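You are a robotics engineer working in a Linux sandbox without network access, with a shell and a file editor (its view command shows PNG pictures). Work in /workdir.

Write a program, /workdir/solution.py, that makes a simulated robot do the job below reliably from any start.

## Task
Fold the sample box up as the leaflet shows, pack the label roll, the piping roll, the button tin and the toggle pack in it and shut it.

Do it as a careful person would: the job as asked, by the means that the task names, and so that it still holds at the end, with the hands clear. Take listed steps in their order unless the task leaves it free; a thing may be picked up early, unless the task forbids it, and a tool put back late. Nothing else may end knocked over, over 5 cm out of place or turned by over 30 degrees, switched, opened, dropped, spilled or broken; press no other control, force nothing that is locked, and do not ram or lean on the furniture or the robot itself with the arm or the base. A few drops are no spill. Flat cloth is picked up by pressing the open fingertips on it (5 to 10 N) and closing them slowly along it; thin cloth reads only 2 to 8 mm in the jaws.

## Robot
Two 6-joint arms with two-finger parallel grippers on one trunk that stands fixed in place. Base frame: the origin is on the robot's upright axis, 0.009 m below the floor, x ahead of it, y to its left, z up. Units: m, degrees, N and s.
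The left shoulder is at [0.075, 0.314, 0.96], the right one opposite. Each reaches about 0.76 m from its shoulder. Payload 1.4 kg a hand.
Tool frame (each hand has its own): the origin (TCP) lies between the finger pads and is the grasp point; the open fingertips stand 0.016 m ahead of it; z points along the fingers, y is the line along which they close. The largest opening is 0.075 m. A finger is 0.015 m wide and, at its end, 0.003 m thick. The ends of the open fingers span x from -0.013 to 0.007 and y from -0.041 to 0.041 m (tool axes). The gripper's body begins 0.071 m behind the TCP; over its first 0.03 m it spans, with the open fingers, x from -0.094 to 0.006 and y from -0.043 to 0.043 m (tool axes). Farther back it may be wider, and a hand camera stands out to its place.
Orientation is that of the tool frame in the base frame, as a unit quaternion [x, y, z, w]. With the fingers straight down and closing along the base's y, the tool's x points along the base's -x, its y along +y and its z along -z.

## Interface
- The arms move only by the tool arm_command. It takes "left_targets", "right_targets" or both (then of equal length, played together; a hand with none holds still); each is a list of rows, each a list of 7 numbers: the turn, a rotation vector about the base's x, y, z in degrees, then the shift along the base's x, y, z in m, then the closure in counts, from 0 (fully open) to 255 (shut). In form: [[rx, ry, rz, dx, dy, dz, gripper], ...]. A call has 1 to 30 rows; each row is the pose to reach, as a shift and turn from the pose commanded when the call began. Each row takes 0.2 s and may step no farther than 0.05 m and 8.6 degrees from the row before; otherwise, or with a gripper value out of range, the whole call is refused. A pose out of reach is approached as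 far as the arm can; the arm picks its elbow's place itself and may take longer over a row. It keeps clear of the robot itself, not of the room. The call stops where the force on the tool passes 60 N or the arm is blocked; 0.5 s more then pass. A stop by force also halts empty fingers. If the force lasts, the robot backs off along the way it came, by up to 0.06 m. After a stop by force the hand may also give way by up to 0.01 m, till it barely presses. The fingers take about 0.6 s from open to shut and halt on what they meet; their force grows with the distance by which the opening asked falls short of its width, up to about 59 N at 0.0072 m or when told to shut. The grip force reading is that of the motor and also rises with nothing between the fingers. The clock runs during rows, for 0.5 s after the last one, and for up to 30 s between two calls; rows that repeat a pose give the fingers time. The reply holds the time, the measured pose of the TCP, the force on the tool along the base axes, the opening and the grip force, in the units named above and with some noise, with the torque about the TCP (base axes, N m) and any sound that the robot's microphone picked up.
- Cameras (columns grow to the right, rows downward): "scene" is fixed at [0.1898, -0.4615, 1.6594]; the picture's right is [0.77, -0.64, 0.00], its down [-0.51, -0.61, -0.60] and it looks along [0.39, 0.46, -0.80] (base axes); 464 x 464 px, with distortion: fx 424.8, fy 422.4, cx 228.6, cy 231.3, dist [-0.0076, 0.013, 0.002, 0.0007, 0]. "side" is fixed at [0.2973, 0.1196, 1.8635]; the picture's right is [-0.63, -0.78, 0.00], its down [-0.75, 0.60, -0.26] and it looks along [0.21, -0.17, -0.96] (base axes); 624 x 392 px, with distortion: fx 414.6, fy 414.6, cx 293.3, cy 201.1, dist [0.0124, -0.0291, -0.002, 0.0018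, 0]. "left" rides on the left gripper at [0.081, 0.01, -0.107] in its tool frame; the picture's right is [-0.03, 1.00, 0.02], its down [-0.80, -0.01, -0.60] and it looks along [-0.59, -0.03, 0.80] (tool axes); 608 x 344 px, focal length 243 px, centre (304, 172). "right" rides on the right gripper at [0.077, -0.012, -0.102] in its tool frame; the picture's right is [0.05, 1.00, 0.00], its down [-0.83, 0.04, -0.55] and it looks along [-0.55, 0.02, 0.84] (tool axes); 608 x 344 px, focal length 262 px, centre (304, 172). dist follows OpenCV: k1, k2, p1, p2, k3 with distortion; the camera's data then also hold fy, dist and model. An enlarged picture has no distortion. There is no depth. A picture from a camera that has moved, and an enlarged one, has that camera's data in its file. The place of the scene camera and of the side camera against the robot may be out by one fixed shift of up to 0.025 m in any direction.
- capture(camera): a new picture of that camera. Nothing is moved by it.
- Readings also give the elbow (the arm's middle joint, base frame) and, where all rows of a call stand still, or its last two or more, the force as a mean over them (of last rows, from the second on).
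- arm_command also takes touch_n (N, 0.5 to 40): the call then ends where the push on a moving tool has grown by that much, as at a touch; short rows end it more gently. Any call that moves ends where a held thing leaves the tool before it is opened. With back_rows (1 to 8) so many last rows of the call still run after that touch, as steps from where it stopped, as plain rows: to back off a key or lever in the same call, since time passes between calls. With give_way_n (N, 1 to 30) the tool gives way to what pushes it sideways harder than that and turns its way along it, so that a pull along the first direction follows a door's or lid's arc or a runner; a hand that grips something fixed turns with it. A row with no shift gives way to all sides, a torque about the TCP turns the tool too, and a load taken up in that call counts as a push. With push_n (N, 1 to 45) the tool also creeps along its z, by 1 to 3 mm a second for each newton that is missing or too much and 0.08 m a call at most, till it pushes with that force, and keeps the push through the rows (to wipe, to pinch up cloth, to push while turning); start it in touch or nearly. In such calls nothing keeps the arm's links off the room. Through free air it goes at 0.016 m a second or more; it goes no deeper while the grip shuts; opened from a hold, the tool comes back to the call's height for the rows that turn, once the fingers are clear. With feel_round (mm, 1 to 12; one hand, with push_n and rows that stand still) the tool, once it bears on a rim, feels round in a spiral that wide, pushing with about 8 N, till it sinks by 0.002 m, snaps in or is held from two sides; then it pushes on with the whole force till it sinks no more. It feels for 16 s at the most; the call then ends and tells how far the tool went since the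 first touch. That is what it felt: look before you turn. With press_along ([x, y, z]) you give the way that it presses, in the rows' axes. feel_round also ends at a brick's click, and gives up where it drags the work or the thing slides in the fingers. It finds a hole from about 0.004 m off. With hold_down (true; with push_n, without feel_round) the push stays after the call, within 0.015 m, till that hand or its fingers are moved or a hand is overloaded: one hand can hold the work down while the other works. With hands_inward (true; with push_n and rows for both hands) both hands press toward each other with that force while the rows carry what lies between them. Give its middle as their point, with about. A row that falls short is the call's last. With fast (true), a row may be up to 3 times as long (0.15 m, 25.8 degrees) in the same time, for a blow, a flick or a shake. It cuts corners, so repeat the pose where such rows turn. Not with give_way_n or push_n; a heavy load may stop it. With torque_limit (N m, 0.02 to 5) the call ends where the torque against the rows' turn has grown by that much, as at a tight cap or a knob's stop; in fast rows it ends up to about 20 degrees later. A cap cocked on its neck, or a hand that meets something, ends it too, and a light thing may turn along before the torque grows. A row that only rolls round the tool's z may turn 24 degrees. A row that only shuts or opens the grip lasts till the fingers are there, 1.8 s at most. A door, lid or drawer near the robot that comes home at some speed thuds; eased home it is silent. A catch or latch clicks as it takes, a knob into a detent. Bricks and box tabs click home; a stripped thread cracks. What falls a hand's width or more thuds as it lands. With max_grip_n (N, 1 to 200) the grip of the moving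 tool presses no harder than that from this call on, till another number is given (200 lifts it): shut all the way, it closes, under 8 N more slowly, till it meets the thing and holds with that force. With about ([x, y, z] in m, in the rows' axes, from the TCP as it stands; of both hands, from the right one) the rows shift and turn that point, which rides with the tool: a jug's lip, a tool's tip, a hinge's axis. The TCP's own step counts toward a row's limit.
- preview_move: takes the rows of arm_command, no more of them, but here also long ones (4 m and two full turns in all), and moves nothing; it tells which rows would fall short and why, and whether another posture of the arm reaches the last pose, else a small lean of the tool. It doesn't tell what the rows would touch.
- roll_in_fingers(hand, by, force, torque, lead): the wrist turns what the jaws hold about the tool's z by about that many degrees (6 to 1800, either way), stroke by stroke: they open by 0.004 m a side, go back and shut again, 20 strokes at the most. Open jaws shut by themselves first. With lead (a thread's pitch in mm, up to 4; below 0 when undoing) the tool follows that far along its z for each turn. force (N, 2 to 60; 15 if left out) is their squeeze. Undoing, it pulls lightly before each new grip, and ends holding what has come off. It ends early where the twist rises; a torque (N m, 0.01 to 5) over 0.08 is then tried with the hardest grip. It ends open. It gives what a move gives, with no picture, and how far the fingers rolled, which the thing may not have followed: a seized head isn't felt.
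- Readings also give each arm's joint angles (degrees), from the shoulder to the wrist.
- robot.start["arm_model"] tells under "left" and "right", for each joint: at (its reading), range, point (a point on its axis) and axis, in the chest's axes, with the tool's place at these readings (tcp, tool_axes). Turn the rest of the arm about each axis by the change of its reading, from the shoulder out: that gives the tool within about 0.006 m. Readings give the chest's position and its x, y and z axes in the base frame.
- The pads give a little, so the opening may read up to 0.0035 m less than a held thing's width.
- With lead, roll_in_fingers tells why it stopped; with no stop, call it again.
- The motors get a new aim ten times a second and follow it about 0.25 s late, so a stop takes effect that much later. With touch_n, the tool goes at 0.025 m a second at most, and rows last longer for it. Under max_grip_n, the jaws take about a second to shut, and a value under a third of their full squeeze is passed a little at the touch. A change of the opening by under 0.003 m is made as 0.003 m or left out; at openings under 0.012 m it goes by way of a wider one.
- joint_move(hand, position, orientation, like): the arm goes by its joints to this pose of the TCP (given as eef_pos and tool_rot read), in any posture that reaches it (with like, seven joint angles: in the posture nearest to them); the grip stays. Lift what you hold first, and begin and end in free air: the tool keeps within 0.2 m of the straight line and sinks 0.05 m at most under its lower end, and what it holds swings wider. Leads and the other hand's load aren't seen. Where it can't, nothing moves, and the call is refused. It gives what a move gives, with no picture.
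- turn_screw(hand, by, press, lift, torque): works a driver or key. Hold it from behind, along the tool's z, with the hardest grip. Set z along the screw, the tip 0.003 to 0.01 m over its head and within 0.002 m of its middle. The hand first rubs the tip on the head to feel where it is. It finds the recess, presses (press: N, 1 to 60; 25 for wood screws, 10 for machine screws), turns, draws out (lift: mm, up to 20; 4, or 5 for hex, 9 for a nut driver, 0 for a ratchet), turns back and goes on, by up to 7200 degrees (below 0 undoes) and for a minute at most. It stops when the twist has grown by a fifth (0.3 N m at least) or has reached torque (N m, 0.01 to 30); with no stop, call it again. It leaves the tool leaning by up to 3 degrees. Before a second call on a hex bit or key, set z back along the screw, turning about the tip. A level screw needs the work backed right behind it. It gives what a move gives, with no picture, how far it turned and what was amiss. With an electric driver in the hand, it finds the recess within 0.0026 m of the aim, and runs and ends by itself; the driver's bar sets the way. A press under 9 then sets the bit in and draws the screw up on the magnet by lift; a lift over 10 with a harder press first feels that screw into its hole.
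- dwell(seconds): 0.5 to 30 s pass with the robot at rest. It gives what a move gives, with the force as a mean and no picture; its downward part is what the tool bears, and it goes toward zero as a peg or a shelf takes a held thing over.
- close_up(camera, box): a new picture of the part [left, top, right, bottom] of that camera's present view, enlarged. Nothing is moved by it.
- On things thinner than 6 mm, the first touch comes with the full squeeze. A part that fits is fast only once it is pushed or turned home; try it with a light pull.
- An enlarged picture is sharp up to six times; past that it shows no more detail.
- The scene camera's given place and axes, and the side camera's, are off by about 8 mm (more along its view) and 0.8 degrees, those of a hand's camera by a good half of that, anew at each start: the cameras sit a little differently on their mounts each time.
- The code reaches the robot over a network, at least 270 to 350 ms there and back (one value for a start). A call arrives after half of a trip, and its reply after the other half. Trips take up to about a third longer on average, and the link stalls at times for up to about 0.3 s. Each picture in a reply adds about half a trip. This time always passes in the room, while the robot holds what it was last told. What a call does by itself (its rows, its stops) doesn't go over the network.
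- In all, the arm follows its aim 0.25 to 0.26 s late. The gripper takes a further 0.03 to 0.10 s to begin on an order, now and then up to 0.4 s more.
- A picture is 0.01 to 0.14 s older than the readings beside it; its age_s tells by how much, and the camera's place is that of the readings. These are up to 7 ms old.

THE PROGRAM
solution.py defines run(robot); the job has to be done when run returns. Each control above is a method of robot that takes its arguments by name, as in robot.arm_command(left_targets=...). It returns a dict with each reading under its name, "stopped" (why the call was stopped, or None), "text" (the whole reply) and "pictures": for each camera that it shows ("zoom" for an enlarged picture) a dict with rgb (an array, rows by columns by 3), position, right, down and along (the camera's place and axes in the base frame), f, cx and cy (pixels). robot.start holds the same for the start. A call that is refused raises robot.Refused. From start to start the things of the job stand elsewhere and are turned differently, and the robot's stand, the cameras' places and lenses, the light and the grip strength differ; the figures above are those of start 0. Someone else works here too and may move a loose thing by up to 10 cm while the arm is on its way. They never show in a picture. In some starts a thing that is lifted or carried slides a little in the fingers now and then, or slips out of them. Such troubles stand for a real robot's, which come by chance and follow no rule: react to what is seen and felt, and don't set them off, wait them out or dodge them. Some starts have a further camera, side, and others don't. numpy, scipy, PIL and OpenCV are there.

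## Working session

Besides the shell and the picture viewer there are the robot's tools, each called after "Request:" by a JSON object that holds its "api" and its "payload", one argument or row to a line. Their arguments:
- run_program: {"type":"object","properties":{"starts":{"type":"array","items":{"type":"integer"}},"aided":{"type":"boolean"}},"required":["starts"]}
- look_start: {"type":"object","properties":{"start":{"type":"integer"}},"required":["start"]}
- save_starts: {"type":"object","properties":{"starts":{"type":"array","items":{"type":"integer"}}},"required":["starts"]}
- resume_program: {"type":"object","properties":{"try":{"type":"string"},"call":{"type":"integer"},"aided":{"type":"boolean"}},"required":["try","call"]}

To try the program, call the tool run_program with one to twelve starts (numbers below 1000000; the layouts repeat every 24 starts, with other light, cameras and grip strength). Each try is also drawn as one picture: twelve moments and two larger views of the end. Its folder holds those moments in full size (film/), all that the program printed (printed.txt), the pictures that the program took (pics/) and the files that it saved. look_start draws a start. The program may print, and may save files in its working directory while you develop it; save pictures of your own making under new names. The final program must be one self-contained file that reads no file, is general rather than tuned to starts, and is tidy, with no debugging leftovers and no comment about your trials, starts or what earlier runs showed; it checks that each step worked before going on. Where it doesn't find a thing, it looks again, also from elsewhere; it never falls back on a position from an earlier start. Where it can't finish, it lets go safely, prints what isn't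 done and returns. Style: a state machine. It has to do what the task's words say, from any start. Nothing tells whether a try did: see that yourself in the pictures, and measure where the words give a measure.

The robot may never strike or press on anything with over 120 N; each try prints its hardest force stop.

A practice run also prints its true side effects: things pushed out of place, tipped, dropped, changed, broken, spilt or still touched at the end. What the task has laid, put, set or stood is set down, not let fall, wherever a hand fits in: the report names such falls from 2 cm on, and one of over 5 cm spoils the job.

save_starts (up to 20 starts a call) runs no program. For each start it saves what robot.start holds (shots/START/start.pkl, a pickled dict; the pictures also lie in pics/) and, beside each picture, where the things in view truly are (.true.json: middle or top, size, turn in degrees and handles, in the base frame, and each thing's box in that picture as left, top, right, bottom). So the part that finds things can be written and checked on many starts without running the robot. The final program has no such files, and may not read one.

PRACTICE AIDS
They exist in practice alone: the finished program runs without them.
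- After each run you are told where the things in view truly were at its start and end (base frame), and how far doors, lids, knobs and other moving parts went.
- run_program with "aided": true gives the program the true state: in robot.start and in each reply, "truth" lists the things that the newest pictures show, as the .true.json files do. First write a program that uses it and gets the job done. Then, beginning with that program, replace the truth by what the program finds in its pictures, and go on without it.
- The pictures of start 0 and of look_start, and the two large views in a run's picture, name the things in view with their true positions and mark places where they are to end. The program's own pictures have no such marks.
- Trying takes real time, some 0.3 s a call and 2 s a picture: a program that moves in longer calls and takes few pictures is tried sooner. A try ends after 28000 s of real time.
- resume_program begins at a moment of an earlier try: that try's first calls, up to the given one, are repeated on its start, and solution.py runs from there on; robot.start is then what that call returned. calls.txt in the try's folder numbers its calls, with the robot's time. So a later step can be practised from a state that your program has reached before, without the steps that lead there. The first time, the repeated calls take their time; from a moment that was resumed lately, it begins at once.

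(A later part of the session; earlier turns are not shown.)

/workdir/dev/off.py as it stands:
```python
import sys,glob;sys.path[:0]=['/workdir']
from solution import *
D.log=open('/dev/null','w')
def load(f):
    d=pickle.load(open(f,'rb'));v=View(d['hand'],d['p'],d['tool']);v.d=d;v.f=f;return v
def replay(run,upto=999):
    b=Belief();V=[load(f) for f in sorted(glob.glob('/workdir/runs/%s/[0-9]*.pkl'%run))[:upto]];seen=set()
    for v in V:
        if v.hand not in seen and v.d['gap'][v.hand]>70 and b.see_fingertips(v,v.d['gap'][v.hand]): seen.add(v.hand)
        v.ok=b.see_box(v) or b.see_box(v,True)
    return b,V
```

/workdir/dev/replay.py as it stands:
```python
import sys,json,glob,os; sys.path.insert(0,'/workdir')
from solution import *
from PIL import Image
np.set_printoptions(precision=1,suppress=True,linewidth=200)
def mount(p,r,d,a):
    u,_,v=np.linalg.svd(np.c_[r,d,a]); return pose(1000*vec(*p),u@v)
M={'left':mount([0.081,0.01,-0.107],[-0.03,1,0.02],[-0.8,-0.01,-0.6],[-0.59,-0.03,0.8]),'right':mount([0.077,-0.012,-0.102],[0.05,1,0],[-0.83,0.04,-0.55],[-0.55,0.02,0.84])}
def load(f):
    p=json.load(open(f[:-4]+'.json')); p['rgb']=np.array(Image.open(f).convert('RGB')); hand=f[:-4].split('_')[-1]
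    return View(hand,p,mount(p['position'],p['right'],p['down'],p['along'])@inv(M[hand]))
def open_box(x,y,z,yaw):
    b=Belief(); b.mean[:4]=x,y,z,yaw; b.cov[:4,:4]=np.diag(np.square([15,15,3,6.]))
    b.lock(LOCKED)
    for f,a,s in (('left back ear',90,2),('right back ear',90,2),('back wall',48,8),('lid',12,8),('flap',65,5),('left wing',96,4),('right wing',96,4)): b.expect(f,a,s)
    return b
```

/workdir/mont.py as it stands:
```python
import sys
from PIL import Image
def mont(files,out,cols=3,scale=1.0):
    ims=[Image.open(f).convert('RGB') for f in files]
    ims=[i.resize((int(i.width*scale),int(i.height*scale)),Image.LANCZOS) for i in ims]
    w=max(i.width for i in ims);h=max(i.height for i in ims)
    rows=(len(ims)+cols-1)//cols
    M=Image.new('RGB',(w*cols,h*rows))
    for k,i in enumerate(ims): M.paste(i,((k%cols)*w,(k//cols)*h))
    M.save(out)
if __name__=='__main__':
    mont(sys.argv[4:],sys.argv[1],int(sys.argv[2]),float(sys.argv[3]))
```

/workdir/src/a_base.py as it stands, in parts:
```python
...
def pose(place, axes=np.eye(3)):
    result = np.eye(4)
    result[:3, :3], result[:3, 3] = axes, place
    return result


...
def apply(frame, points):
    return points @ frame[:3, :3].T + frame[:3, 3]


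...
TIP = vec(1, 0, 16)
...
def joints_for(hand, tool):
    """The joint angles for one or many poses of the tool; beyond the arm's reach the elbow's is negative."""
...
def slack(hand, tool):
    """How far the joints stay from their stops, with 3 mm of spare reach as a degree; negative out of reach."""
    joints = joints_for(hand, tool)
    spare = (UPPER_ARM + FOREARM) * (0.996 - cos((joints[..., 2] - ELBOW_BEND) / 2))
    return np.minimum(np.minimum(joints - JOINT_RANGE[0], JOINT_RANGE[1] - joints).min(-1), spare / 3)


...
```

View /workdir/runs/131_start21/pics/592_right.png

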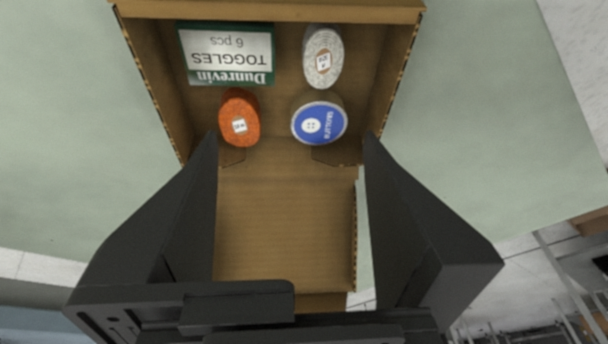

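Request:
{"api": "run_program", "payload": {
  "starts": [23,1008,1010,1012,1015,1019,1022,1027]
}}

```text
start 23: the program ran to its end; ended at 1728 s after 603 calls; force stops 0; side effects: none; picture: runs/132_start23/film.png
truly, at the start (base frame, m): sample box middle [0.437, 0.104, 0.744], turned -61.0 degrees; label roll middle [0.53, -0.238, 0.752]; sample box inside top [0.438, 0.105, 0.746], turned -61.0 degrees; piping roll middle [0.389, -0.148, 0.753]; button tin middle [0.391, 0.31, 0.753], turned 67.0 degrees; toggle pack middle [0.524, 0.407, 0.753], turned 32.0 degrees; sample box right front ear middle [0.404, -0.039, 0.744], turned to -0.0 degrees (shut 90.0, open 0.0); sample box left front ear middle [0.298, 0.154, 0.744], turned to -0.0 degrees (shut 90.0, open 0.0); sample box inner wall middle [0.306, 0.033, 0.744], turned to 0.0 degrees (shut 90.0, open 0.0); sample box wall top middle [0.329, 0.046, 0.744], turned to -0.0 degrees (shut 90.0, open 0.0); sample box left side middle [0.384, 0.201, 0.744], turned to 0.0 degrees (shut 90.0, open 0.0); sample box front wall middle [0.353, 0.059, 0.744], turned to -0.0 degrees (shut 90.0, open 0.0); sample box right side middle [0.489, 0.008, 0.744], turned to 0.0 degrees (shut 90.0, open 0.0); sample box left back ear middle [0.467, 0.246, 0.744], turned to 0.0 degrees (shut 90.0, open 0.0); sample box back wall middle [0.52, 0.15, 0.744], turned to -0.0 degrees (shut 90.0, open 0.0); sample box right back ear middle [0.572, 0.053, 0.744], turned to 0.0 degrees (shut 90.0, open 0.0)
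truly, at the end (base frame, m): sample box middle [0.389, -0.043, 0.744], turned 1.0 degrees; label roll middle [0.355, -0.06, 0.755]; piping roll middle [0.425, -0.062, 0.756]; toggle pack middle [0.353, -0.014, 0.756], turned -2.0 degrees; sample box left front ear middle [0.332, -0.112, 0.768], turned to 89.6 degrees (shut 90.0, open 0.0); sample box wall top middle [0.389, -0.111, 0.792], turned to 86.8 degrees (shut 90.0, open 0.0); sample box front wall middle [0.389, -0.114, 0.768], turned to 89.4 degrees (shut 90.0, open 0.0); sample box inner wall middle [0.389, -0.107, 0.769], turned to 92.3 degrees (shut 90.0, open 0.0); sample box lid flap middle [0.389, -0.103, 0.773], turned to 87.3 degrees (shut 90.0, open 0.0); sample box left side middle [0.302, -0.043, 0.768], turned to 90.3 degrees (shut 90.0, open 0.0); sample box left lid wing middle [0.309, -0.039, 0.774], turned to 99.0 degrees (shut 90.0, open 0.0); sample box lid middle [0.389, -0.035, 0.792], turned to 92.2 degrees (shut 90.0, open 0.0); sample box left back ear middle [0.328, 0.025, 0.768], turned to 89.4 degrees (shut 90.0, open 0.0); sample box back wall middle [0.388, 0.03, 0.768], turned to 87.3 degrees (shut 90.0, open 0.0); sample box right lid wing middle [0.467, -0.038, 0.775], turned to 100.0 degrees (shut 90.0, open 0.0); sample box right side middle [0.475, -0.042, 0.768], turned to 90.4 degrees (shut 90.0, open 0.0)
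truly, parts that move: sample box right front ear turns from 90 (shut) to 0 (open) degrees: -0 at the start, -11.8 to 148.7 on the way, 89.6 at the end; sample box left front ear turns from 90 (shut) to 0 (open) degrees: -0 at the start, -17.7 to 149.8 on the way, 89.6 at the end; sample box inner wall turns from 90 (shut) to 0 (open) degrees: 0 at the start, 0 to 105.1 on the way, 92.3 at the end; sample box wall top turns from 90 (shut) to 0 (open) degrees: -0 at the start, -0 to 98 on the way, 86.8 at the end; sample box left side turns from 90 (shut) to 0 (open) degrees: 0 at the start, 0 to 142.4 on the way, 90.3 at the end; sample box front wall turns from 90 (shut) to 0 (open) degrees: -0 at the start, -0 to 91.3 on the way, 89.4 at the end; sample box right side turns from 90 (shut) to 0 (open) degrees: 0 at the start, 0 to 140.1 on the way, 90.4 at the end; sample box left back ear turns from 90 (shut) to 0 (open) degrees: 0 at the start, -17.7 to 153.6 on the way, 89.4 at the end

start 1008: the program ran to its end; ended at 1942 s after 644 calls; force stops 0; side effects: none; picture: runs/132_start1008/film.png
truly, at the start (base frame, m): sample box middle [0.462, 0.105, 0.75], turned -63.0 degrees; label roll middle [0.498, -0.111, 0.759]; sample box inside top [0.464, 0.106, 0.752], turned -63.0 degrees; piping roll middle [0.482, -0.208, 0.759]; button tin middle [0.45, 0.304, 0.759], turned 62.0 degrees; toggle pack middle [0.584, 0.346, 0.76], turned -33.0 degrees; sample box left side middle [0.413, 0.203, 0.75], turned to 0.0 degrees (shut 90.0, open 0.0); sample box left front ear middle [0.326, 0.159, 0.75], turned to -0.0 degrees (shut 90.0, open 0.0)
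truly, at the end (base frame, m): sample box middle [0.444, -0.049, 0.75], turned 8.0 degrees; label roll middle [0.412, -0.078, 0.761]; sample box inside top [0.444, -0.047, 0.752], turned 8.0 degrees; piping roll middle [0.484, -0.061, 0.762]; button tin middle [0.474, -0.008, 0.762], turned -22.0 degrees; toggle pack middle [0.402, -0.028, 0.763], turned 6.0 degrees; sample box wall top middle [0.453, -0.116, 0.798], turned to 82.7 degrees (shut 90.0, open 0.0); sample box front wall middle [0.454, -0.12, 0.774], turned to 89.4 degrees (shut 90.0, open 0.0); sample box inner wall middle [0.453, -0.113, 0.775], turned to 96.3 degrees (shut 90.0, open 0.0); sample box lid flap middle [0.452, -0.109, 0.772], turned to 87.5 degrees (shut 90.0, open 0.0); sample box left front ear middle [0.396, -0.124, 0.774], turned to 89.6 degrees (shut 90.0, open 0.0); sample box right front ear middle [0.51, -0.108, 0.774], turned to 89.6 degrees (shut 90.0, open 0.0); sample box lid middle [0.443, -0.044, 0.794], turned to 92.7 degrees (shut 90.0, open 0.0); sample box left lid wing middle [0.363, -0.057, 0.776], turned to 94.0 degrees (shut 90.0, open 0.0); sample box left side middle [0.358, -0.061, 0.774], turned to 89.9 degrees (shut 90.0, open 0.0); sample box right lid wing middle [0.522, -0.035, 0.776], turned to 98.8 degrees (shut 90.0, open 0.0)
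truly, parts that move: sample box left side turns from 90 (shut) to 0 (open) degrees: 0 at the start, 0 to 141.5 on the way, 89.9 at the end; sample box left front ear turns from 90 (shut) to 0 (open) degrees: -0 at the start, -14.7 to 148.9 on the way, 89.6 at the end; sample box left back ear turns from 90 (shut) to 0 (open) degrees: 0 at the start, -14.7 to 153.4 on the way, 90 at the end; sample box front wall turns from 90 (shut) to 0 (open) degrees: -0 at the start, -0 to 91.4 on the way, 89.4 at the end; sample box left lid wing turns from 90 (shut) to 0 (open) degrees: 0 at the start, 0 to 159.6 on the way, 94 at the end; sample box wall top turns from 90 (shut) to 0 (open) degrees: -0 at the start, -0 to 97.6 on the way, 82.7 at the end; sample box inner wall turns from 90 (shut) to 0 (open) degrees: -0 at the start, -0 to 110.6 on the way, 96.3 at the end; sample box back wall turns from 90 (shut) to 0 (open) degrees: -0 at the start, -0.9 to 90.6 on the way, 90.1 at the end

start 1010: the program ran to its end; ended at 1727 s after 605 calls; force stops 0; side effects: none; picture: runs/132_start1010/film.png
truly, at the start (base frame, m): sample box middle [0.395, -0.072, 0.741], turned -75.0 degrees; label roll middle [0.477, 0.178, 0.75]; sample box inside top [0.397, -0.071, 0.742], turned -75.0 degrees; piping roll middle [0.305, 0.258, 0.75]; button tin middle [0.242, -0.261, 0.749], turned 76.0 degrees; toggle pack middle [0.202, -0.356, 0.749], turned -4.0 degrees; sample box right front ear middle [0.33, -0.203, 0.741], turned to -0.0 degrees (shut 90.0, open 0.0); sample box right side middle [0.424, -0.178, 0.741], turned to 0.0 degrees (shut 90.0, open 0.0); sample box wall top middle [0.277, -0.103, 0.741], turned to -0.0 degrees (shut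 90.0, open 0.0); sample box front wall middle [0.303, -0.096, 0.741], turned to -0.0 degrees (shut 90.0, open 0.0); sample box inner wall middle [0.252, -0.11, 0.741], turned to 0.0 degrees (shut 90.0, open 0.0); sample box left front ear middle [0.273, 0.01, 0.741], turned to -0.0 degrees (shut 90.0, open 0.0); sample box left side middle [0.367, 0.035, 0.741], turned to 0.0 degrees (shut 90.0, open 0.0); sample box right back ear middle [0.515, -0.153, 0.741], turned to 0.0 degrees (shut 90.0, open 0.0); sample box back wall middle [0.487, -0.047, 0.741], turned to -0.0 degrees (shut 90.0, open 0.0); sample box left back ear middle [0.459, 0.059, 0.741], turned to 0.0 degrees (shut 90.0, open 0.0)
truly, at the end (base frame, m): sample box middle [0.399, -0.067, 0.741], turned -3.0 degrees; label roll middle [0.431, -0.046, 0.753]; sample box inside top [0.399, -0.065, 0.742], turned -3.0 degrees; piping roll middle [0.362, -0.03, 0.753]; button tin middle [0.36, -0.086, 0.752], turned 90.0 degrees; toggle pack middle [0.439, -0.1, 0.752], turned 174.0 degrees; sample box left front ear middle [0.338, -0.132, 0.765], turned to 89.6 degrees (shut 90.0, open 0.0); sample box wall top middle [0.395, -0.135, 0.788], turned to 84.7 degrees (shut 90.0, open 0.0); sample box front wall middle [0.395, -0.138, 0.765], turned to 89.4 degrees (shut 90.0, open 0.0); sample box inner wall middle [0.396, -0.131, 0.765], turned to 94.4 degrees (shut 90.0, open 0.0); sample box lid flap middle [0.396, -0.127, 0.768], turned to 86.5 degrees (shut 90.0, open 0.0); sample box right front ear middle [0.453, -0.138, 0.764], turned to 89.6 degrees (shut 90.0, open 0.0); leaflet middle [0.595, -0.503, 0.872], turned -102.0 degrees; sample box left side middle [0.313, -0.062, 0.765], turned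 to 89.7 degrees (shut 90.0, open 0.0); sample box left lid wing middle [0.32, -0.058, 0.77], turned to 99.4 degrees (shut 90.0, open 0.0); sample box lid middle [0.4, -0.06, 0.787], turned to 93.1 degrees (shut 90.0, open 0.0)
truly, parts that move: sample box right front ear turns from 90 (shut) to 0 (open) degrees: -0 at the start, -14.9 to 149.4 on the way, 89.6 at the end; sample box right side turns from 90 (shut) to 0 (open) degrees: 0 at the start, 0 to 141.6 on the way, 90.1 at the end; sample box wall top turns from 90 (shut) to 0 (open) degrees: -0 at the start, -0 to 97.8 on the way, 84.7 at the end; sample box front wall turns from 90 (shut) to 0 (open) degrees: -0 at the start, -0 to 91.3 on the way, 89.4 at the end; sample box inner wall turns from 90 (shut) to 0 (open) degrees: 0 at the start, 0 to 106.3 on the way, 94.4 at the end; sample box left front ear turns from 90 (shut) to 0 (open) degrees: -0 at the start, -9.3 to 149.6 on the way, 89.6 at the end; sample box left side turns from 90 (shut) to 0 (open) degrees: 0 at the start, 0 to 138.9 on the way, 89.7 at the end; sample box right back ear turns from 90 (shut) to 0 (open) degrees: 0 at the start, -14.9 to 154.1 on the way, 89.5 at the end
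While trying to pack the things: the toggle pack is not between the fingers.

start 1012: the program ran to its end; ended at 2004 s after 677 calls; force stops 0; side effects: none; picture: runs/132_start1012/film.png
truly, at the start (base frame, m): sample box middle [0.449, 0.05, 0.732], turned -105.0 degrees; label roll middle [0.387, -0.375, 0.741]; sample box inside top [0.451, 0.049, 0.734], turned -105.0 degrees; piping roll middle [0.368, -0.205, 0.741]; button tin middle [0.266, 0.217, 0.741], turned 17.0 degrees; toggle pack middle [0.411, 0.26, 0.741], turned 160.0 degrees; sample box left front ear middle [0.383, 0.181, 0.732], turned to -0.0 degrees (shut 90.0, open 0.0); sample box left side middle [0.477, 0.156, 0.732], turned to 0.0 degrees (shut 90.0, open 0.0); sample box right front ear middle [0.326, -0.031, 0.732], turned to -0.0 degrees (shut 90.0, open 0.0); sample box front wall middle [0.357, 0.074, 0.732], turned to -0.0 degrees (shut 90.0, open 0.0); sample box wall top middle [0.331, 0.081, 0.732], turned to -0.0 degrees (shut 90.0, open 0.0); sample box inner wall middle [0.305, 0.088, 0.732], turned to 0.0 degrees (shut 90.0, open 0.0); sample box right side middle [0.421, -0.057, 0.732], turned to 0.0 degrees (shut 90.0, open 0.0); sample box left back ear middle [0.569, 0.132, 0.732], turned to 0.0 degrees (shut 90.0, open 0.0); sample box right back ear middle [0.512, -0.081, 0.732], turned to 0.0 degrees (shut 90.0, open 0.0); sample box back wall middle [0.541, 0.025, 0.732], turned to -0.0 degrees (shut 90.0, open 0.0)
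truly, at the end (base frame, m): sample box middle [0.4, -0.046, 0.732], turned 0.0 degrees; label roll middle [0.365, -0.07, 0.744]; piping roll middle [0.437, -0.066, 0.744]; button tin middle [0.434, -0.007, 0.744], turned -74.0 degrees; toggle pack middle [0.365, -0.003, 0.744], turned 174.0 degrees; sample box left front ear middle [0.342, -0.114, 0.756], turned to 89.6 degrees (shut 90.0, open 0.0); sample box wall top middle [0.399, -0.115, 0.78], turned to 81.2 degrees (shut 90.0, open 0.0); sample box front wall middle [0.399, -0.118, 0.756], turned to 89.5 degrees (shut 90.0, open 0.0); sample box inner wall middle [0.399, -0.111, 0.757], turned to 97.8 degrees (shut 90.0, open 0.0); sample box lid flap middle [0.399, -0.106, 0.756], turned to 85.5 degrees (shut 90.0, open 0.0); sample box right front ear middle [0.457, -0.115, 0.756], turned to 89.6 degrees (shut 90.0, open 0.0); sample box left side middle [0.313, -0.046, 0.756], turned to 90.8 degrees (shut 90.0, open 0.0); sample box left lid wing middle [0.321, -0.041, 0.76], turned to 99.3 degrees (shut 90.0, open 0.0); sample box lid middle [0.4, -0.039, 0.778], turned to 94.2 degrees (shut 90.0, open 0.0); sample box left back ear middle [0.34, 0.023, 0.756], turned to 89.5 degrees (shut 90.0, open 0.0); sample box back wall middle [0.4, 0.027, 0.756], turned to 87.5 degrees (shut 90.0, open 0.0)
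truly, parts that move: sample box left front ear turns from 90 (shut) to 0 (open) degrees: -0 at the start, -3.1 to 148.6 on the way, 89.6 at the end; sample box left side turns from 90 (shut) to 0 (open) degrees: 0 at the start, 0 to 136 on the way, 90.8 at the end; sample box right front ear turns from 90 (shut) to 0 (open) degrees: -0 at the start, -2 to 149.3 on the way, 89.6 at the end; sample box front wall turns from 90 (shut) to 0 (open) degrees: -0 at the start, -0 to 91.3 on the way, 89.5 at the end; sample box wall top turns from 90 (shut) to 0 (open) degrees: -0 at the start, -0 to 96.8 on the way, 81.2 at the end; sample box inner wall turns from 90 (shut) to 0 (open) degrees: 0 at the start, 0 to 108.3 on the way, 97.8 at the end; sample box right side turns from 90 (shut) to 0 (open) degrees: 0 at the start, 0 to 135.3 on the way, 89.9 at the end; sample box left back ear turns from 90 (shut) to 0 (open) degrees: 0 at the start, -3.1 to 153.7 on the way, 89.5 at the end
While trying to fold up the lid's wings: the box is not where it was.
While trying to fold up the lid's wings: the box is not where it was.

start 1015: the program ran to its end; ended at 1932 s after 699 calls; force stops 0; side effects: none; picture: runs/132_start1015/film.png
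truly, at the start (base frame, m): sample box middle [0.438, 0.131, 0.735], turned 104.0 degrees; label roll middle [0.278, -0.112, 0.743]; sample box inside top [0.436, 0.131, 0.736], turned 104.0 degrees; piping roll middle [0.493, -0.031, 0.743]; button tin middle [0.231, 0.362, 0.743], turned 156.0 degrees; toggle pack middle [0.462, 0.396, 0.743], turned -172.0 degrees; sample box left lid wing middle [0.279, -0.011, 0.735], turned to 0.0 degrees (shut 90.0, open 0.0); sample box lid middle [0.258, 0.087, 0.735], turned to -0.0 degrees (shut 90.0, open 0.0); sample box left back ear middle [0.372, 0.002, 0.735], turned to 0.0 degrees (shut 90.0, open 0.0); sample box lid flap middle [0.175, 0.066, 0.735], turned to -0.0 degrees (shut 90.0, open 0.0); sample box back wall middle [0.345, 0.108, 0.735], turned to -0.0 degrees (shut 90.0, open 0.0); sample box right lid wing middle [0.231, 0.183, 0.735], turned to 0.0 degrees (shut 90.0, open 0.0); sample box left side middle [0.464, 0.024, 0.735], turned to 0.0 degrees (shut 90.0, open 0.0); sample box right back ear middle [0.319, 0.215, 0.735], turned to 0.0 degrees (shut 90.0, open 0.0); sample box right side middle [0.411, 0.238, 0.735], turned to 0.0 degrees (shut 90.0, open 0.0); sample box right front ear middle [0.506, 0.262, 0.735], turned to -0.0 degrees (shut 90.0, open 0.0)
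truly, at the end (base frame, m): sample box middle [0.379, -0.058, 0.735], turned 0.0 degrees; label roll middle [0.346, -0.085, 0.746]; sample box inside top [0.379, -0.057, 0.736], turned 0.0 degrees; piping roll middle [0.418, -0.091, 0.746]; button tin middle [0.417, -0.025, 0.746], turned -63.0 degrees; toggle pack middle [0.35, -0.034, 0.746], turned 180.0 degrees; sample box left front ear middle [0.322, -0.127, 0.758], turned to 89.6 degrees (shut 90.0, open 0.0); sample box wall top middle [0.379, -0.127, 0.782], turned to 85.0 degrees (shut 90.0, open 0.0); sample box front wall middle [0.379, -0.13, 0.758], turned to 89.4 degrees (shut 90.0, open 0.0); sample box inner wall middle [0.379, -0.123, 0.759], turned to 94.1 degrees (shut 90.0, open 0.0); sample box lid flap middle [0.379, -0.119, 0.756], turned to 84.3 degrees (shut 90.0, open 0.0); sample box right front ear middle [0.437, -0.127, 0.758], turned to 89.6 degrees (shut 90.0, open 0.0); sample box left side middle [0.293, -0.058, 0.758], turned to 89.9 degrees (shut 90.0, open 0.0); sample box left lid wing middle [0.298, -0.053, 0.76], turned to 90.3 degrees (shut 90.0, open 0.0); sample box lid middle [0.379, -0.051, 0.778], turned to 95.3 degrees (shut 90.0, open 0.0); sample box left back ear middle [0.319, 0.01, 0.758], turned to 89.4 degrees (shut 90.0, open 0.0)
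truly, parts that move: sample box left lid wing turns from 90 (shut) to 0 (open) degrees: 0 at the start, 0 to 153.1 on the way, 90.3 at the end; sample box lid turns from 90 (shut) to 0 (open) degrees: -0 at the start, -0.1 to 95.3 on the way, 95.3 at the end; sample box left back ear turns from 90 (shut) to 0 (open) degrees: 0 at the start, -12.7 to 154.3 on the way, 89.4 at the end; sample box lid flap turns from 90 (shut) to 0 (open) degrees: -0 at the start, -0 to 112.8 on the way, 84.3 at the end; sample box back wall turns from 90 (shut) to 0 (open) degrees: -0 at the start, -0.8 to 90.5 on the way, 87.5 at the end; sample box right lid wing turns from 90 (shut) to 0 (open) degrees: 0 at the start, 0 to 159.2 on the way, 93.7 at the end; sample box left side turns from 90 (shut) to 0 (open) degrees: 0 at the start, 0 to 140.6 on the way, 89.9 at the end; sample box right back ear turns from 90 (shut) to 0 (open) degrees: 0 at the start, 0 to 153.7 on the way, 89.5 at the end
While trying to fold up the lid's wings: the box is not where it was.
While trying to fold up the lid's wings: the box is not where it was.
While trying to pack the things: the button tin is not between the fingers.

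start 1019: the program ran to its end; ended at 1833 s after 630 calls; force stops 0; side effects: none; picture: runs/132_start1019/film.png
truly, at the start (base frame, m): sample box middle [0.559, 0.123, 0.742], turned 146.0 degrees; label roll middle [0.358, 0.287, 0.751]; sample box inside top [0.558, 0.121, 0.744], turned 146.0 degrees; piping roll middle [0.339, 0.141, 0.75]; button tin middle [0.535, -0.245, 0.75], turned 101.0 degrees; toggle pack middle [0.355, -0.246, 0.75], turned 117.0 degrees; sample box right side middle [0.467, 0.184, 0.742], turned to 0.0 degrees (shut 90.0, open 0.0); sample box right back ear middle [0.415, 0.105, 0.742], turned to 0.0 degrees (shut 90.0, open 0.0); sample box right front ear middle [0.521, 0.265, 0.742], turned to -0.0 degrees (shut 90.0, open 0.0); sample box right lid wing middle [0.371, 0.022, 0.742], turned to 0.0 degrees (shut 90.0, open 0.0); sample box back wall middle [0.506, 0.044, 0.742], turned to -0.0 degrees (shut 90.0, open 0.0); sample box lid middle [0.456, -0.031, 0.742], turned to 0.0 degrees (shut 90.0, open 0.0); sample box front wall middle [0.612, 0.202, 0.742], turned to -0.0 degrees (shut 90.0, open 0.0); sample box wall top middle [0.627, 0.224, 0.742], turned to -0.0 degrees (shut 90.0, open 0.0); sample box inner wall middle [0.641, 0.246, 0.742], turned to 0.0 degrees (shut 90.0, open 0.0); sample box lid flap middle [0.408, -0.102, 0.742], turned to 0.0 degrees (shut 90.0, open 0.0)
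truly, at the end (base frame, m): sample box middle [0.389, -0.045, 0.742], turned 0.0 degrees; label roll middle [0.419, -0.009, 0.754]; sample box inside top [0.389, -0.043, 0.744], turned 0.0 degrees; piping roll middle [0.351, -0.008, 0.753]; button tin middle [0.349, -0.066, 0.753], turned 95.0 degrees; toggle pack middle [0.421, -0.067, 0.753], turned 0.0 degrees; sample box left front ear middle [0.332, -0.114, 0.766], turned to 89.6 degrees (shut 90.0, open 0.0); sample box wall top middle [0.39, -0.113, 0.79], turned to 84.9 degrees (shut 90.0, open 0.0); sample box front wall middle [0.39, -0.117, 0.766], turned to 89.4 degrees (shut 90.0, open 0.0); sample box inner wall middle [0.39, -0.109, 0.767], turned to 94.2 degrees (shut 90.0, open 0.0); sample box lid flap middle [0.39, -0.105, 0.77], turned to 87.2 degrees (shut 90.0, open 0.0); sample box right front ear middle [0.447, -0.113, 0.766], turned to 89.6 degrees (shut 90.0, open 0.0); sample box left side middle [0.303, -0.045, 0.766], turned to 89.6 degrees (shut 90.0, open 0.0); sample box left lid wing middle [0.31, -0.041, 0.772], turned to 99.1 degrees (shut 90.0, open 0.0); sample box lid middle [0.389, -0.038, 0.789], turned to 92.4 degrees (shut 90.0, open 0.0); sample box left back ear middle [0.329, 0.023, 0.766], turned to 90.2 degrees (shut 90.0, open 0.0)
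truly, parts that move: sample box right side turns from 90 (shut) to 0 (open) degrees: 0 at the start, 0 to 134.8 on the way, 89.6 at the end; sample box right back ear turns from 90 (shut) to 0 (open) degrees: 0 at the start, -1.2 to 154.8 on the way, 90.3 at the end; sample box right front ear turns from 90 (shut) to 0 (open) degrees: -0 at the start, -1.2 to 149.4 on the way, 89.6 at the end; sample box right lid wing turns from 90 (shut) to 0 (open) degrees: 0 at the start, 0 to 165.6 on the way, 97.7 at the end; sample box back wall turns from 90 (shut) to 0 (open) degrees: -0 at the start, -0.9 to 90.6 on the way, 87.4 at the end; sample box lid turns from 90 (shut) to 0 (open) degrees: 0 at the start, -0.1 to 92.4 on the way, 92.4 at the end; sample box front wall turns from 90 (shut) to 0 (open) degrees: -0 at the start, -0 to 91.4 on the way, 89.4 at the end; sample box wall top turns from 90 (shut) to 0 (open) degrees: -0 at the start, -0 to 97.2 on the way, 84.9 at the end

start 1022: the program ran to its end; ended at 1645 s after 580 calls; force stops 0; side effects: none; picture: runs/132_start1022/film.png
truly, at the start (base frame, m): sample box middle [0.493, -0.16, 0.738], turned 77.0 degrees; label roll middle [0.332, 0.109, 0.746]; sample box inside top [0.491, -0.16, 0.739], turned 77.0 degrees; piping roll middle [0.331, -0.414, 0.746]; button tin middle [0.465, -0.331, 0.746], turned 69.0 degrees; toggle pack middle [0.491, 0.143, 0.747], turned -17.0 degrees; sample box right lid wing middle [0.332, -0.021, 0.738], turned to 0.0 degrees (shut 90.0, open 0.0); sample box lid flap middle [0.229, -0.099, 0.738], turned to -0.0 degrees (shut 90.0, open 0.0); sample box lid middle [0.312, -0.119, 0.738], turned to -0.0 degrees (shut 90.0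, open 0.0); sample box right back ear middle [0.425, -0.032, 0.738], turned to 0.0 degrees (shut 90.0, open 0.0); sample box left lid wing middle [0.287, -0.215, 0.738], turned to 0.0 degrees (shut 90.0, open 0.0); sample box left back ear middle [0.376, -0.246, 0.738], turned to 0.0 degrees (shut 90.0, open 0.0); sample box back wall middle [0.4, -0.139, 0.738], turned to -0.0 degrees (shut 90.0, open 0.0); sample box left side middle [0.468, -0.268, 0.738], turned to 0.0 degrees (shut 90.0, open 0.0); sample box right side middle [0.517, -0.053, 0.738], turned to 0.0 degrees (shut 90.0, open 0.0); sample box left front ear middle [0.563, -0.289, 0.738], turned to -0.0 degrees (shut 90.0, open 0.0)
truly, at the end (base frame, m): sample box middle [0.402, 0.0, 0.738], turned -51.0 degrees; label roll middle [0.439, -0.011, 0.749]; sample box inside top [0.403, 0.001, 0.739], turned -51.0 degrees; piping roll middle [0.364, 0.015, 0.749]; button tin middle [0.498, -0.403, 0.746], turned 60.0 degrees; toggle pack middle [0.398, 0.049, 0.75], turned -51.0 degrees; sample box right front ear middle [0.384, -0.087, 0.761], turned to 89.6 degrees (shut 90.0, open 0.0); sample box right side middle [0.456, -0.067, 0.762], turned to 90.3 degrees (shut 90.0, open 0.0); sample box left lid wing middle [0.467, 0.153, 0.83], turned to 99.8 degrees (shut 90.0, open 0.0); sample box wall top middle [0.348, -0.043, 0.785], turned to 84.7 degrees (shut 90.0, open 0.0); leaflet middle [0.75, -0.486, 0.869], turned -96.0 degrees; sample box front wall middle [0.346, -0.045, 0.762], turned to 89.4 degrees (shut 90.0, open 0.0); sample box inner wall middle [0.351, -0.04, 0.762], turned to 94.4 degrees (shut 90.0, open 0.0); sample box right back ear middle [0.493, -0.004, 0.761], turned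 to 89.7 degrees (shut 90.0, open 0.0); sample box left side middle [0.348, 0.068, 0.762], turned to 90.1 degrees (shut 90.0, open 0.0); sample box left back ear middle [0.418, 0.089, 0.761], turned to 90.0 degrees (shut 90.0, open 0.0)
truly, parts that move: sample box right lid wing turns from 90 (shut) to 0 (open) degrees: 0 at the start, 0 to 168.5 on the way, 99.6 at the end; sample box lid flap turns from 90 (shut) to 0 (open) degrees: -0 at the start, -0 to 118 on the way, 67.8 at the end; sample box lid turns from 90 (shut) to 0 (open) degrees: -0 at the start, -0.1 to 12.1 on the way, -0.1 at the end; sample box right back ear turns from 90 (shut) to 0 (open) degrees: 0 at the start, -18.7 to 153 on the way, 89.7 at the end; sample box left lid wing turns from 90 (shut) to 0 (open) degrees: 0 at the start, 0 to 168.8 on the way, 99.8 at the end; sample box left back ear turns from 90 (shut) to 0 (open) degrees: 0 at the start, -18.6 to 153.3 on the way, 90 at the end; sample box back wall turns from 90 (shut) to 0 (open) degrees: -0 at the start, -0.9 to 90.6 on the way, 42.5 at the end; sample box left side turns from 90 (shut) to 0 (open) degrees: 0 at the start, 0 to 142.8 on the way, 90.1 at the end
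While trying to pack the things: the right hand cannot reach its work.
While trying to pack the things: the right hand cannot reach its work.
While trying to pack the things: the right hand cannot reach its work.
While trying to pack the things: the right hand cannot reach its work.
While trying to pack the things: the right hand cannot reach its work.
While trying to pack the things: the right hand cannot reach its work.
While trying to pack the things: the right hand cannot reach its work.
While trying to pack the things: the right hand cannot reach its work.
Not done: pack the things.
Not done: shut the lid.

start 1027: the program ran to its end; ended at 1695 s after 608 calls; force stops 0; side effects: none; picture: runs/132_start1027/film.png
truly, at the start (base frame, m): sample box middle [0.507, 0.14, 0.75], turned 98.0 degrees; label roll middle [0.518, 0.334, 0.758]; sample box inside top [0.506, 0.14, 0.752], turned 98.0 degrees; piping roll middle [0.473, -0.139, 0.758]; button tin middle [0.68, -0.117, 0.759], turned -46.0 degrees; toggle pack middle [0.443, 0.38, 0.759], turned -150.0 degrees; sample box right lid wing middle [0.308, 0.214, 0.75], turned to 0.0 degrees (shut 90.0, open 0.0); sample box right back ear middle [0.399, 0.237, 0.75], turned to 0.0 degrees (shut 90.0, open 0.0); sample box right side middle [0.493, 0.249, 0.75], turned to 0.0 degrees (shut 90.0, open 0.0); sample box lid middle [0.324, 0.116, 0.75], turned to -0.0 degrees (shut 90.0, open 0.0); sample box back wall middle [0.413, 0.128, 0.75], turned to -0.0 degrees (shut 90.0, open 0.0); sample box lid flap middle [0.239, 0.105, 0.75], turned to -0.0 degrees (shut 90.0, open 0.0); sample box right front ear middle [0.589, 0.262, 0.75], turned to -0.0 degrees (shut 90.0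, open 0.0); sample box left lid wing middle [0.334, 0.016, 0.75], turned to 0.0 degrees (shut 90.0, open 0.0); sample box left back ear middle [0.428, 0.019, 0.75], turned to 0.0 degrees (shut 90.0, open 0.0); sample box front wall middle [0.602, 0.152, 0.75], turned to -0.0 degrees (shut 90.0, open 0.0)
truly, at the end (base frame, m): sample box middle [0.408, -0.048, 0.75], turned 3.0 degrees; label roll middle [0.441, -0.015, 0.761]; sample box inside top [0.408, -0.046, 0.752], turned 3.0 degrees; piping roll middle [0.375, -0.072, 0.761]; button tin middle [0.44, -0.074, 0.762], turned 26.0 degrees; toggle pack middle [0.372, -0.023, 0.762], turned -179.0 degrees; sample box left front ear middle [0.355, -0.119, 0.774], turned to 89.6 degrees (shut 90.0, open 0.0); sample box wall top middle [0.412, -0.116, 0.798], turned to 86.4 degrees (shut 90.0, open 0.0); sample box front wall middle [0.412, -0.12, 0.774], turned to 89.4 degrees (shut 90.0, open 0.0); sample box inner wall middle [0.412, -0.113, 0.775], turned to 92.7 degrees (shut 90.0, open 0.0); sample box lid flap middle [0.412, -0.108, 0.778], turned to 86.9 degrees (shut 90.0, open 0.0); sample box left side middle [0.322, -0.053, 0.774], turned to 89.9 degrees (shut 90.0, open 0.0); sample box left lid wing middle [0.329, -0.048, 0.78], turned to 99.6 degrees (shut 90.0, open 0.0); sample box right front ear middle [0.469, -0.113, 0.774], turned to 89.6 degrees (shut 90.0, open 0.0); sample box lid middle [0.408, -0.041, 0.797], turned to 92.7 degrees (shut 90.0, open 0.0); sample box left back ear middle [0.345, 0.017, 0.774], turned to 89.4 degrees (shut 90.0, open 0.0)
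truly, parts that move: sample box right lid wing turns from 90 (shut) to 0 (open) degrees: 0 at the start, 0 to 168.7 on the way, 99.3 at the end; sample box right back ear turns from 90 (shut) to 0 (open) degrees: 0 at the start, -17.6 to 153.5 on the way, 89.4 at the end; sample box right side turns from 90 (shut) to 0 (open) degrees: 0 at the start, 0 to 142.4 on the way, 90.4 at the end; sample box lid turns from 90 (shut) to 0 (open) degrees: -0 at the start, -0.2 to 92.7 on the way, 92.7 at the end; sample box back wall turns from 90 (shut) to 0 (open) degrees: -0 at the start, -1 to 90.6 on the way, 87.4 at the end; sample box lid flap turns from 90 (shut) to 0 (open) degrees: -0 at the start, -0 to 117.1 on the way, 86.9 at the end; sample box right front ear turns from 90 (shut) to 0 (open) degrees: -0 at the start, -17.7 to 149.3 on the way, 89.6 at the end; sample box left lid wing turns from 90 (shut) to 0 (open) degrees: 0 at the start, 0 to 169.2 on the way, 99.6 at the end
```

```bash
cd /workdir; sed -n 490,540p runs/132_start1022/calls.txt | awk '{printf "%s:%s:%s  ",$1,$2,substr($4,1,3)} END{print ""}'; P=runs/132_start1022/pics; ls $P | grep png | tail -26 | tr '\n' ' '; L=$(ls $P | grep png | tail -22 | head -8); python3 mont.py v/m132.png 2 1 $(for f in $L; do echo $P/$f; done)
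```

```text
490:1465.5:arm  491:1469.8:arm  492:1470.1:cap  493:1471.6:arm  494:1472.9:arm  495:1474.0:arm  496:1476.0:arm  497:1478.9:arm  498:1479.2:cap  499:1482.4:arm  500:1486.5:arm  501:1486.8:cap  502:1489.9:arm  503:1493.8:arm  504:1494.2:cap  505:1495.7:arm  506:1497.0:arm  507:1498.0:arm  508:1500.1:arm  509:1502.9:arm  510:1503.3:cap  511:1506.4:arm  512:1510.5:arm  513:1510.8:cap  514:1514.0:arm  515:1517.9:arm  516:1518.2:cap  517:1519.8:arm  518:1521.0:arm  519:1522.1:arm  520:1524.1:arm  521:1527.0:arm  522:1527.3:cap  523:1530.5:arm  524:1534.6:arm  525:1534.9:cap  526:1538.0:arm  527:1542.1:arm  528:1542.5:cap  529:1544.0:arm  530:1545.2:arm  531:1546.3:arm  532:1548.4:arm  533:1551.3:arm  534:1551.6:cap  535:1554.8:arm  536:1558.8:arm  537:1559.2:cap  538:1562.3:arm  539:1566.3:arm  540:1566.6:cap  
527_right.png 536_left.png 542_right.png 545_right.png 548_right.png 554_left.png 557_right.png 560_right.png 566_left.png 570_right.png 573_right.png 579_left.png 582_right.png 585_right.png 591_left.png 594_right.png 597_right.png 603_left.png 606_right.png 610_right.png 616_left.png 619_right.png 622_right.png 628_left.png 631_right.png 634_right.png 
```

View /workdir/v/m132.png

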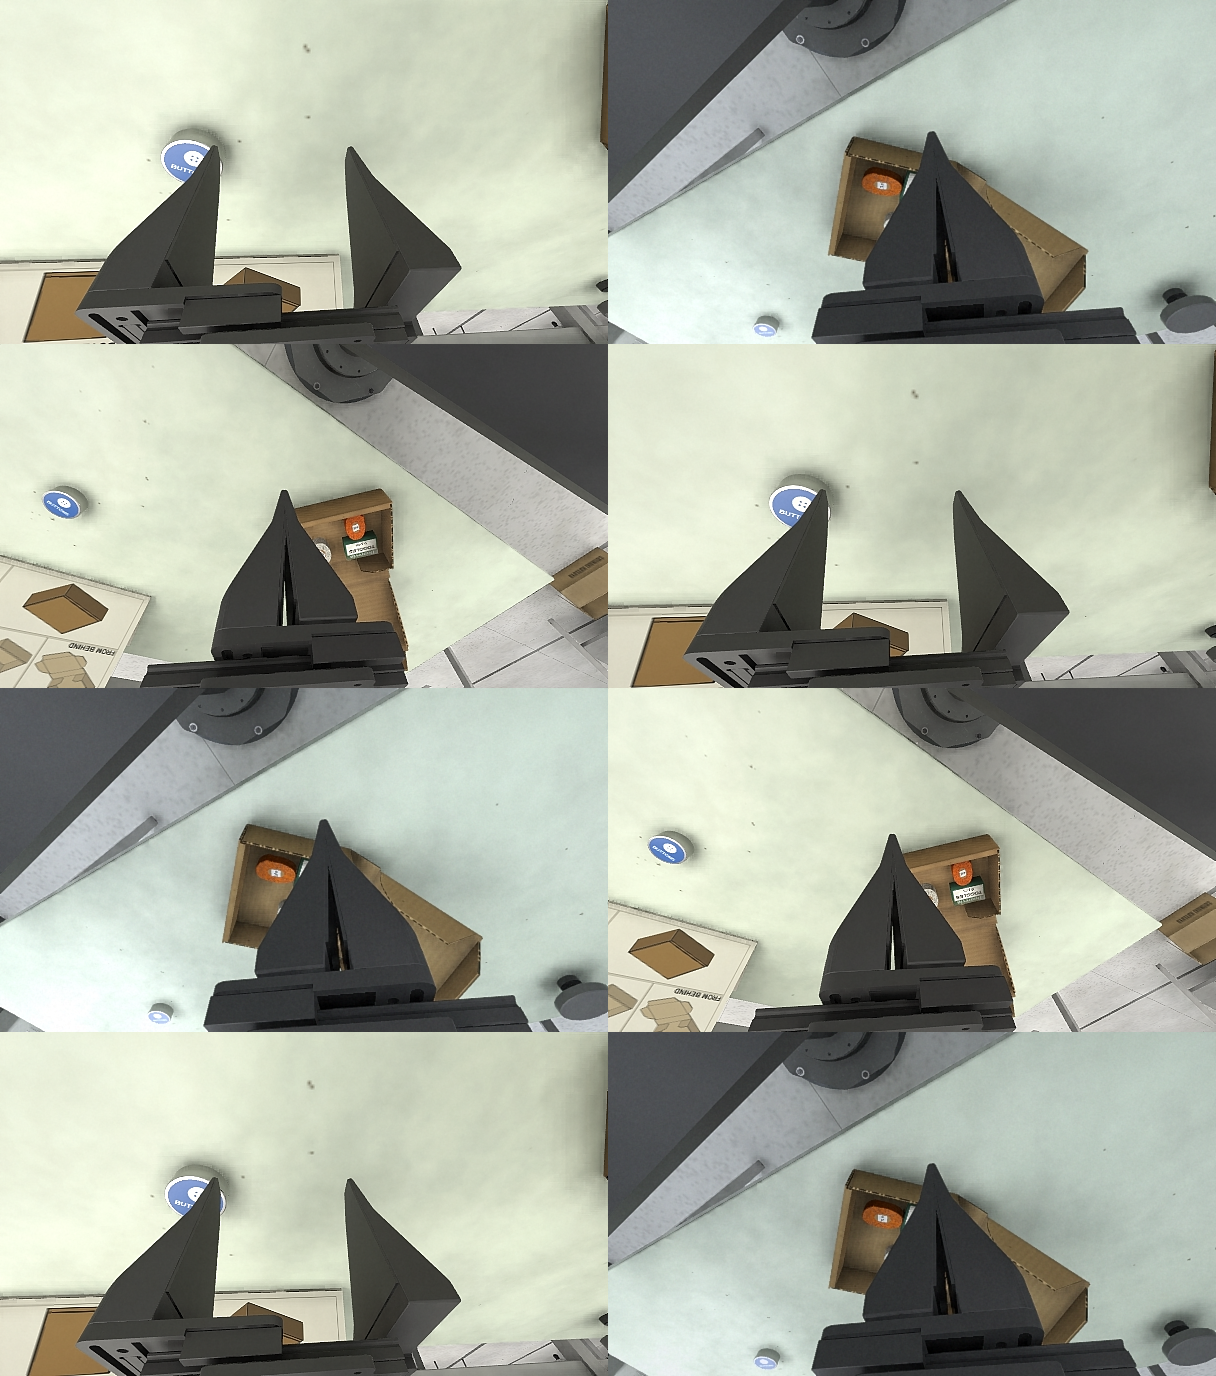

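```bash
cd /workdir && sed -n 476,494p runs/132_start1022/calls.txt | awk '{printf "%s:%s:%s  ",$1,$2,substr($4,1,3)} END{print ""}'; cat > /tmp/r22.py <<'E'
import sys; sys.path.insert(0,'/workdir/dev')
from replay import *
for n in (548,560,573,585,634):
    v=load('/workdir/runs/132_start1022/pics/%d_right.png'%n); print(n,apply(v.tool,TIP),joints_for('right',v.tool),round(float(slack('right',v.tool)),1), v.tool[:3,2].round(2))
E
python3 /tmp/r22.py
```

```text
476:1429.6:arm  477:1430.6:arm  478:1434.3:arm  479:1438.3:arm  480:1438.7:cap  481:1441.9:arm  482:1447.6:arm  483:1449.0:arm  484:1451.1:arm  485:1453.3:arm  486:1453.7:cap  487:1456.8:arm  488:1460.9:arm  489:1461.2:cap  490:1465.5:arm  491:1469.8:arm  492:1470.1:cap  493:1471.6:arm  494:1472.9:arm  
548 [ 466.4 -309.4  808.3] [-3.5 44.8 78.  55.6 84.8 -1.9] 25.7 [ 0.   0.1 -1. ]
560 [ 465.9 -309.2  807.4] [-3.4 44.9 78.1 55.5 84.8 -1.8] 25.7 [ 0.   0.1 -1. ]
573 [ 464.2 -312.   806. ] [-3.9 44.8 78.7 55.2 84.7 -2.1] 26.2 [ 0.   0.1 -1. ]
585 [ 467.4 -310.6  807.3] [-3.6 45.4 77.3 56.  84.8 -1.9] 25.1 [ 0.   0.1 -1. ]
634 [ 465.8 -309.5  808.1] [-3.5 44.9 78.  55.7 84.6 -1.9] 25.6 [ 0.   0.1 -1. ]
```

```bash
cd /workdir; cat >> /tmp/r22.py <<'E'
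for h in (90,150,180,200,215):
    t=pose((737+h-apply(v.tool,TIP)[2])*Z)@v.tool; print(h,joints_for('right',t),round(float(slack('right',t)),1))
E
python3 /tmp/r22.py | tail -5; cat dryall; wc dev/dry*.py; cat dev/dry.py | cut -c1-240
```

```text
90 [-3.5 43.5 75.9 59.1 84.6 -1.9] 24.0
150 [-3.5 40.9 66.5 71.1 84.6 -1.9] 16.9
180 [-3.5 40.9 59.7 77.9 84.6 -1.9] 10.1
200 [-3.5 41.5 54.1 82.9 84.6 -1.9] 5.1
215 [-3.5 42.4 49.  87.1 84.6 -1.9] 0.9
#!/bin/bash
cd /workdir; seq 0 11 | xargs -P2 -I{} sh -c 'python3 dev/dry.py 000_dry/s{} 2>&1 | tail -1' | sed 's/000_dry.//;s/old_sides/S/g;s/fold_ears/E/g;s/old_front/F/g;s/old_wings/W/g;s/fold_flap/L/g;s/aise_back/B/g;s/  */ /g;s/\[ /[/g' | cut -c1-330
[ -n "$1" ] && for s in 0 1 2 3 4 5 6 7 8 9 10 11; do echo $s $(grep -E "BRING True|STROKE" /tmp/dry$s.log | awk '/BRING/{print $(NF-2)"/"$NF} /STROKE/{print substr($3,1,1)":"substr($4,1,1)substr($5,1,1)$(NF-1)}' | uniq); done
  45  176 3017 dev/dry.py
# offline dry run of the job from a dumped state with an ideal robot and no vision: python3 dev/dry.py run/stateN [state] [ticks]
import sys;sys.path[:0]=['/workdir/dev']
from off import *
import solution as S
class Fake:
    Refused=KeyError
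    def __init__(s,a): s.a=a;s.T={h:a.read(h) for h in SIDE};s.g={h:75 for h in SIDE};s.rows=0
    def r(s):
        d=dict(text='heard: click, click',stopped=None,clock=s.rows*.2)
        for h in SIDE: d.update({h+'_eef_pos':s.T[h][:3,3]/1000,h+'_tool_rot':Rotation.from_matrix(s.T[h][:3,:3]).as_quat(),h+'_finger_gap':s.g[h]/1000,h+'_finger_force':5})
        return d
    def arm_command(s,**k):
        w=S.where()
        for h in SIDE:
            if h+'_targets' in k: s.T[h]=s.a.aim[h].tool;s.g[h]=max(s.a.aim[h].gap,45 if w[:3] in('pic','cla','nip','put','cre','con') else 10 if w[:10]=='fold_front' else 3);n=len(k[h+'_targets'])
        s.rows+=n+3;return s.r()
    def dwell(s,seconds): s.rows+=5*seconds;return s.r()
_go=Arms.commands_for
HP=np.concatenate([np.linspace(a,b,8) for s_ in(1,-1) for a,b in[((0,41*s_,16),(-55,43*s_,-37)),((-55,43*s_,-37),(-95,45*s_,-55)),((6,41*s_,16),(6,43*s_,-70)),((-95,45*s_,-55),(-95,0,-55)),((-95,45*s_,-55),(-95,45*s_,-110)),((100,22*s_,-95)
CL={}
def cf(s,hand,aims):
    b=s.belief
    if b.angle('back wall')>30:
        w=S.where();P=edge_points(panel_poses(b.box,b.mean[4:]),slice(None));P=np.r_[P[P[:,2]>b.table+55],[[0,0,0]]]
        for a in aims:
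            Q=np.r_[apply(b.true_pose(hand,a.tool),HP*[1,1,1])];d=min(norm(P[:,None]-Q,axis=-1).min(),(norm(P[:,None]-balls_of(hand,a.tool),axis=-1)-BALL_RADII).min())
            CL[hand[0]+':'+w]=min(CL.get(hand[0]+':'+w,99),d)
    return _go(s,hand,aims)
Arms.commands_for=cf
def dry(f,state=None,ticks=80):
    j,st,*_=pickle.load(open('/workdir/runs/'+f,'rb'));j=rich(j);j.packed=j.__dict__.get('packed') or {};j.__dict__.setdefault('flat_strokes',Counter());j.__dict__.setdefault('taken_at',{});j.arms.belief=j.belief;j.arms.robot=Fake(j.arms);s
    def look(s,h): s.belief.cov*=.01
    Bench.look=look;Belief.see_box=lambda *a,**k:True;Bench.view=lambda s,h:None;S.sight=lambda b,v,t,*a:j.things[t];Bench.find=lambda s,h,t:s.arms.travel(h,raised(s.grasp_for(h,t)[0],50))
    for i in range(ticks):
        p=j.belief.mean[[0,1,3]].copy()
        try: n=getattr(j,st)()
        except Trouble as e:
            import traceback;out.append('TROUBLE %s %s'%(e,[f'{t.name}:{t.lineno}' for t in traceback.extract_tb(e.__traceback__)[1:-2]]));break
        q=j.belief.mean[[0,1,3]]
        if norm(p-q)>1: out.append('%s%s'%(st[-9:],np.round([*q[:2],wrap(q[2])]).astype(int)))
        st=n
        if st is None: break
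    print(f,*out,st,'t%.0f'%D.clock,*['%s=%.0f'%c for c in CL.items() if c[1]<35 and c[0][2:5] not in('pus','shu','rai')]);return j
if __name__=='__main__':
    D.log=open('/tmp/dry%s.log'%(sys.argv[1][9:] if 'dry' in sys.argv[1] else ''),'w');dry(sys.argv[1],*sys.argv[2:3])
```

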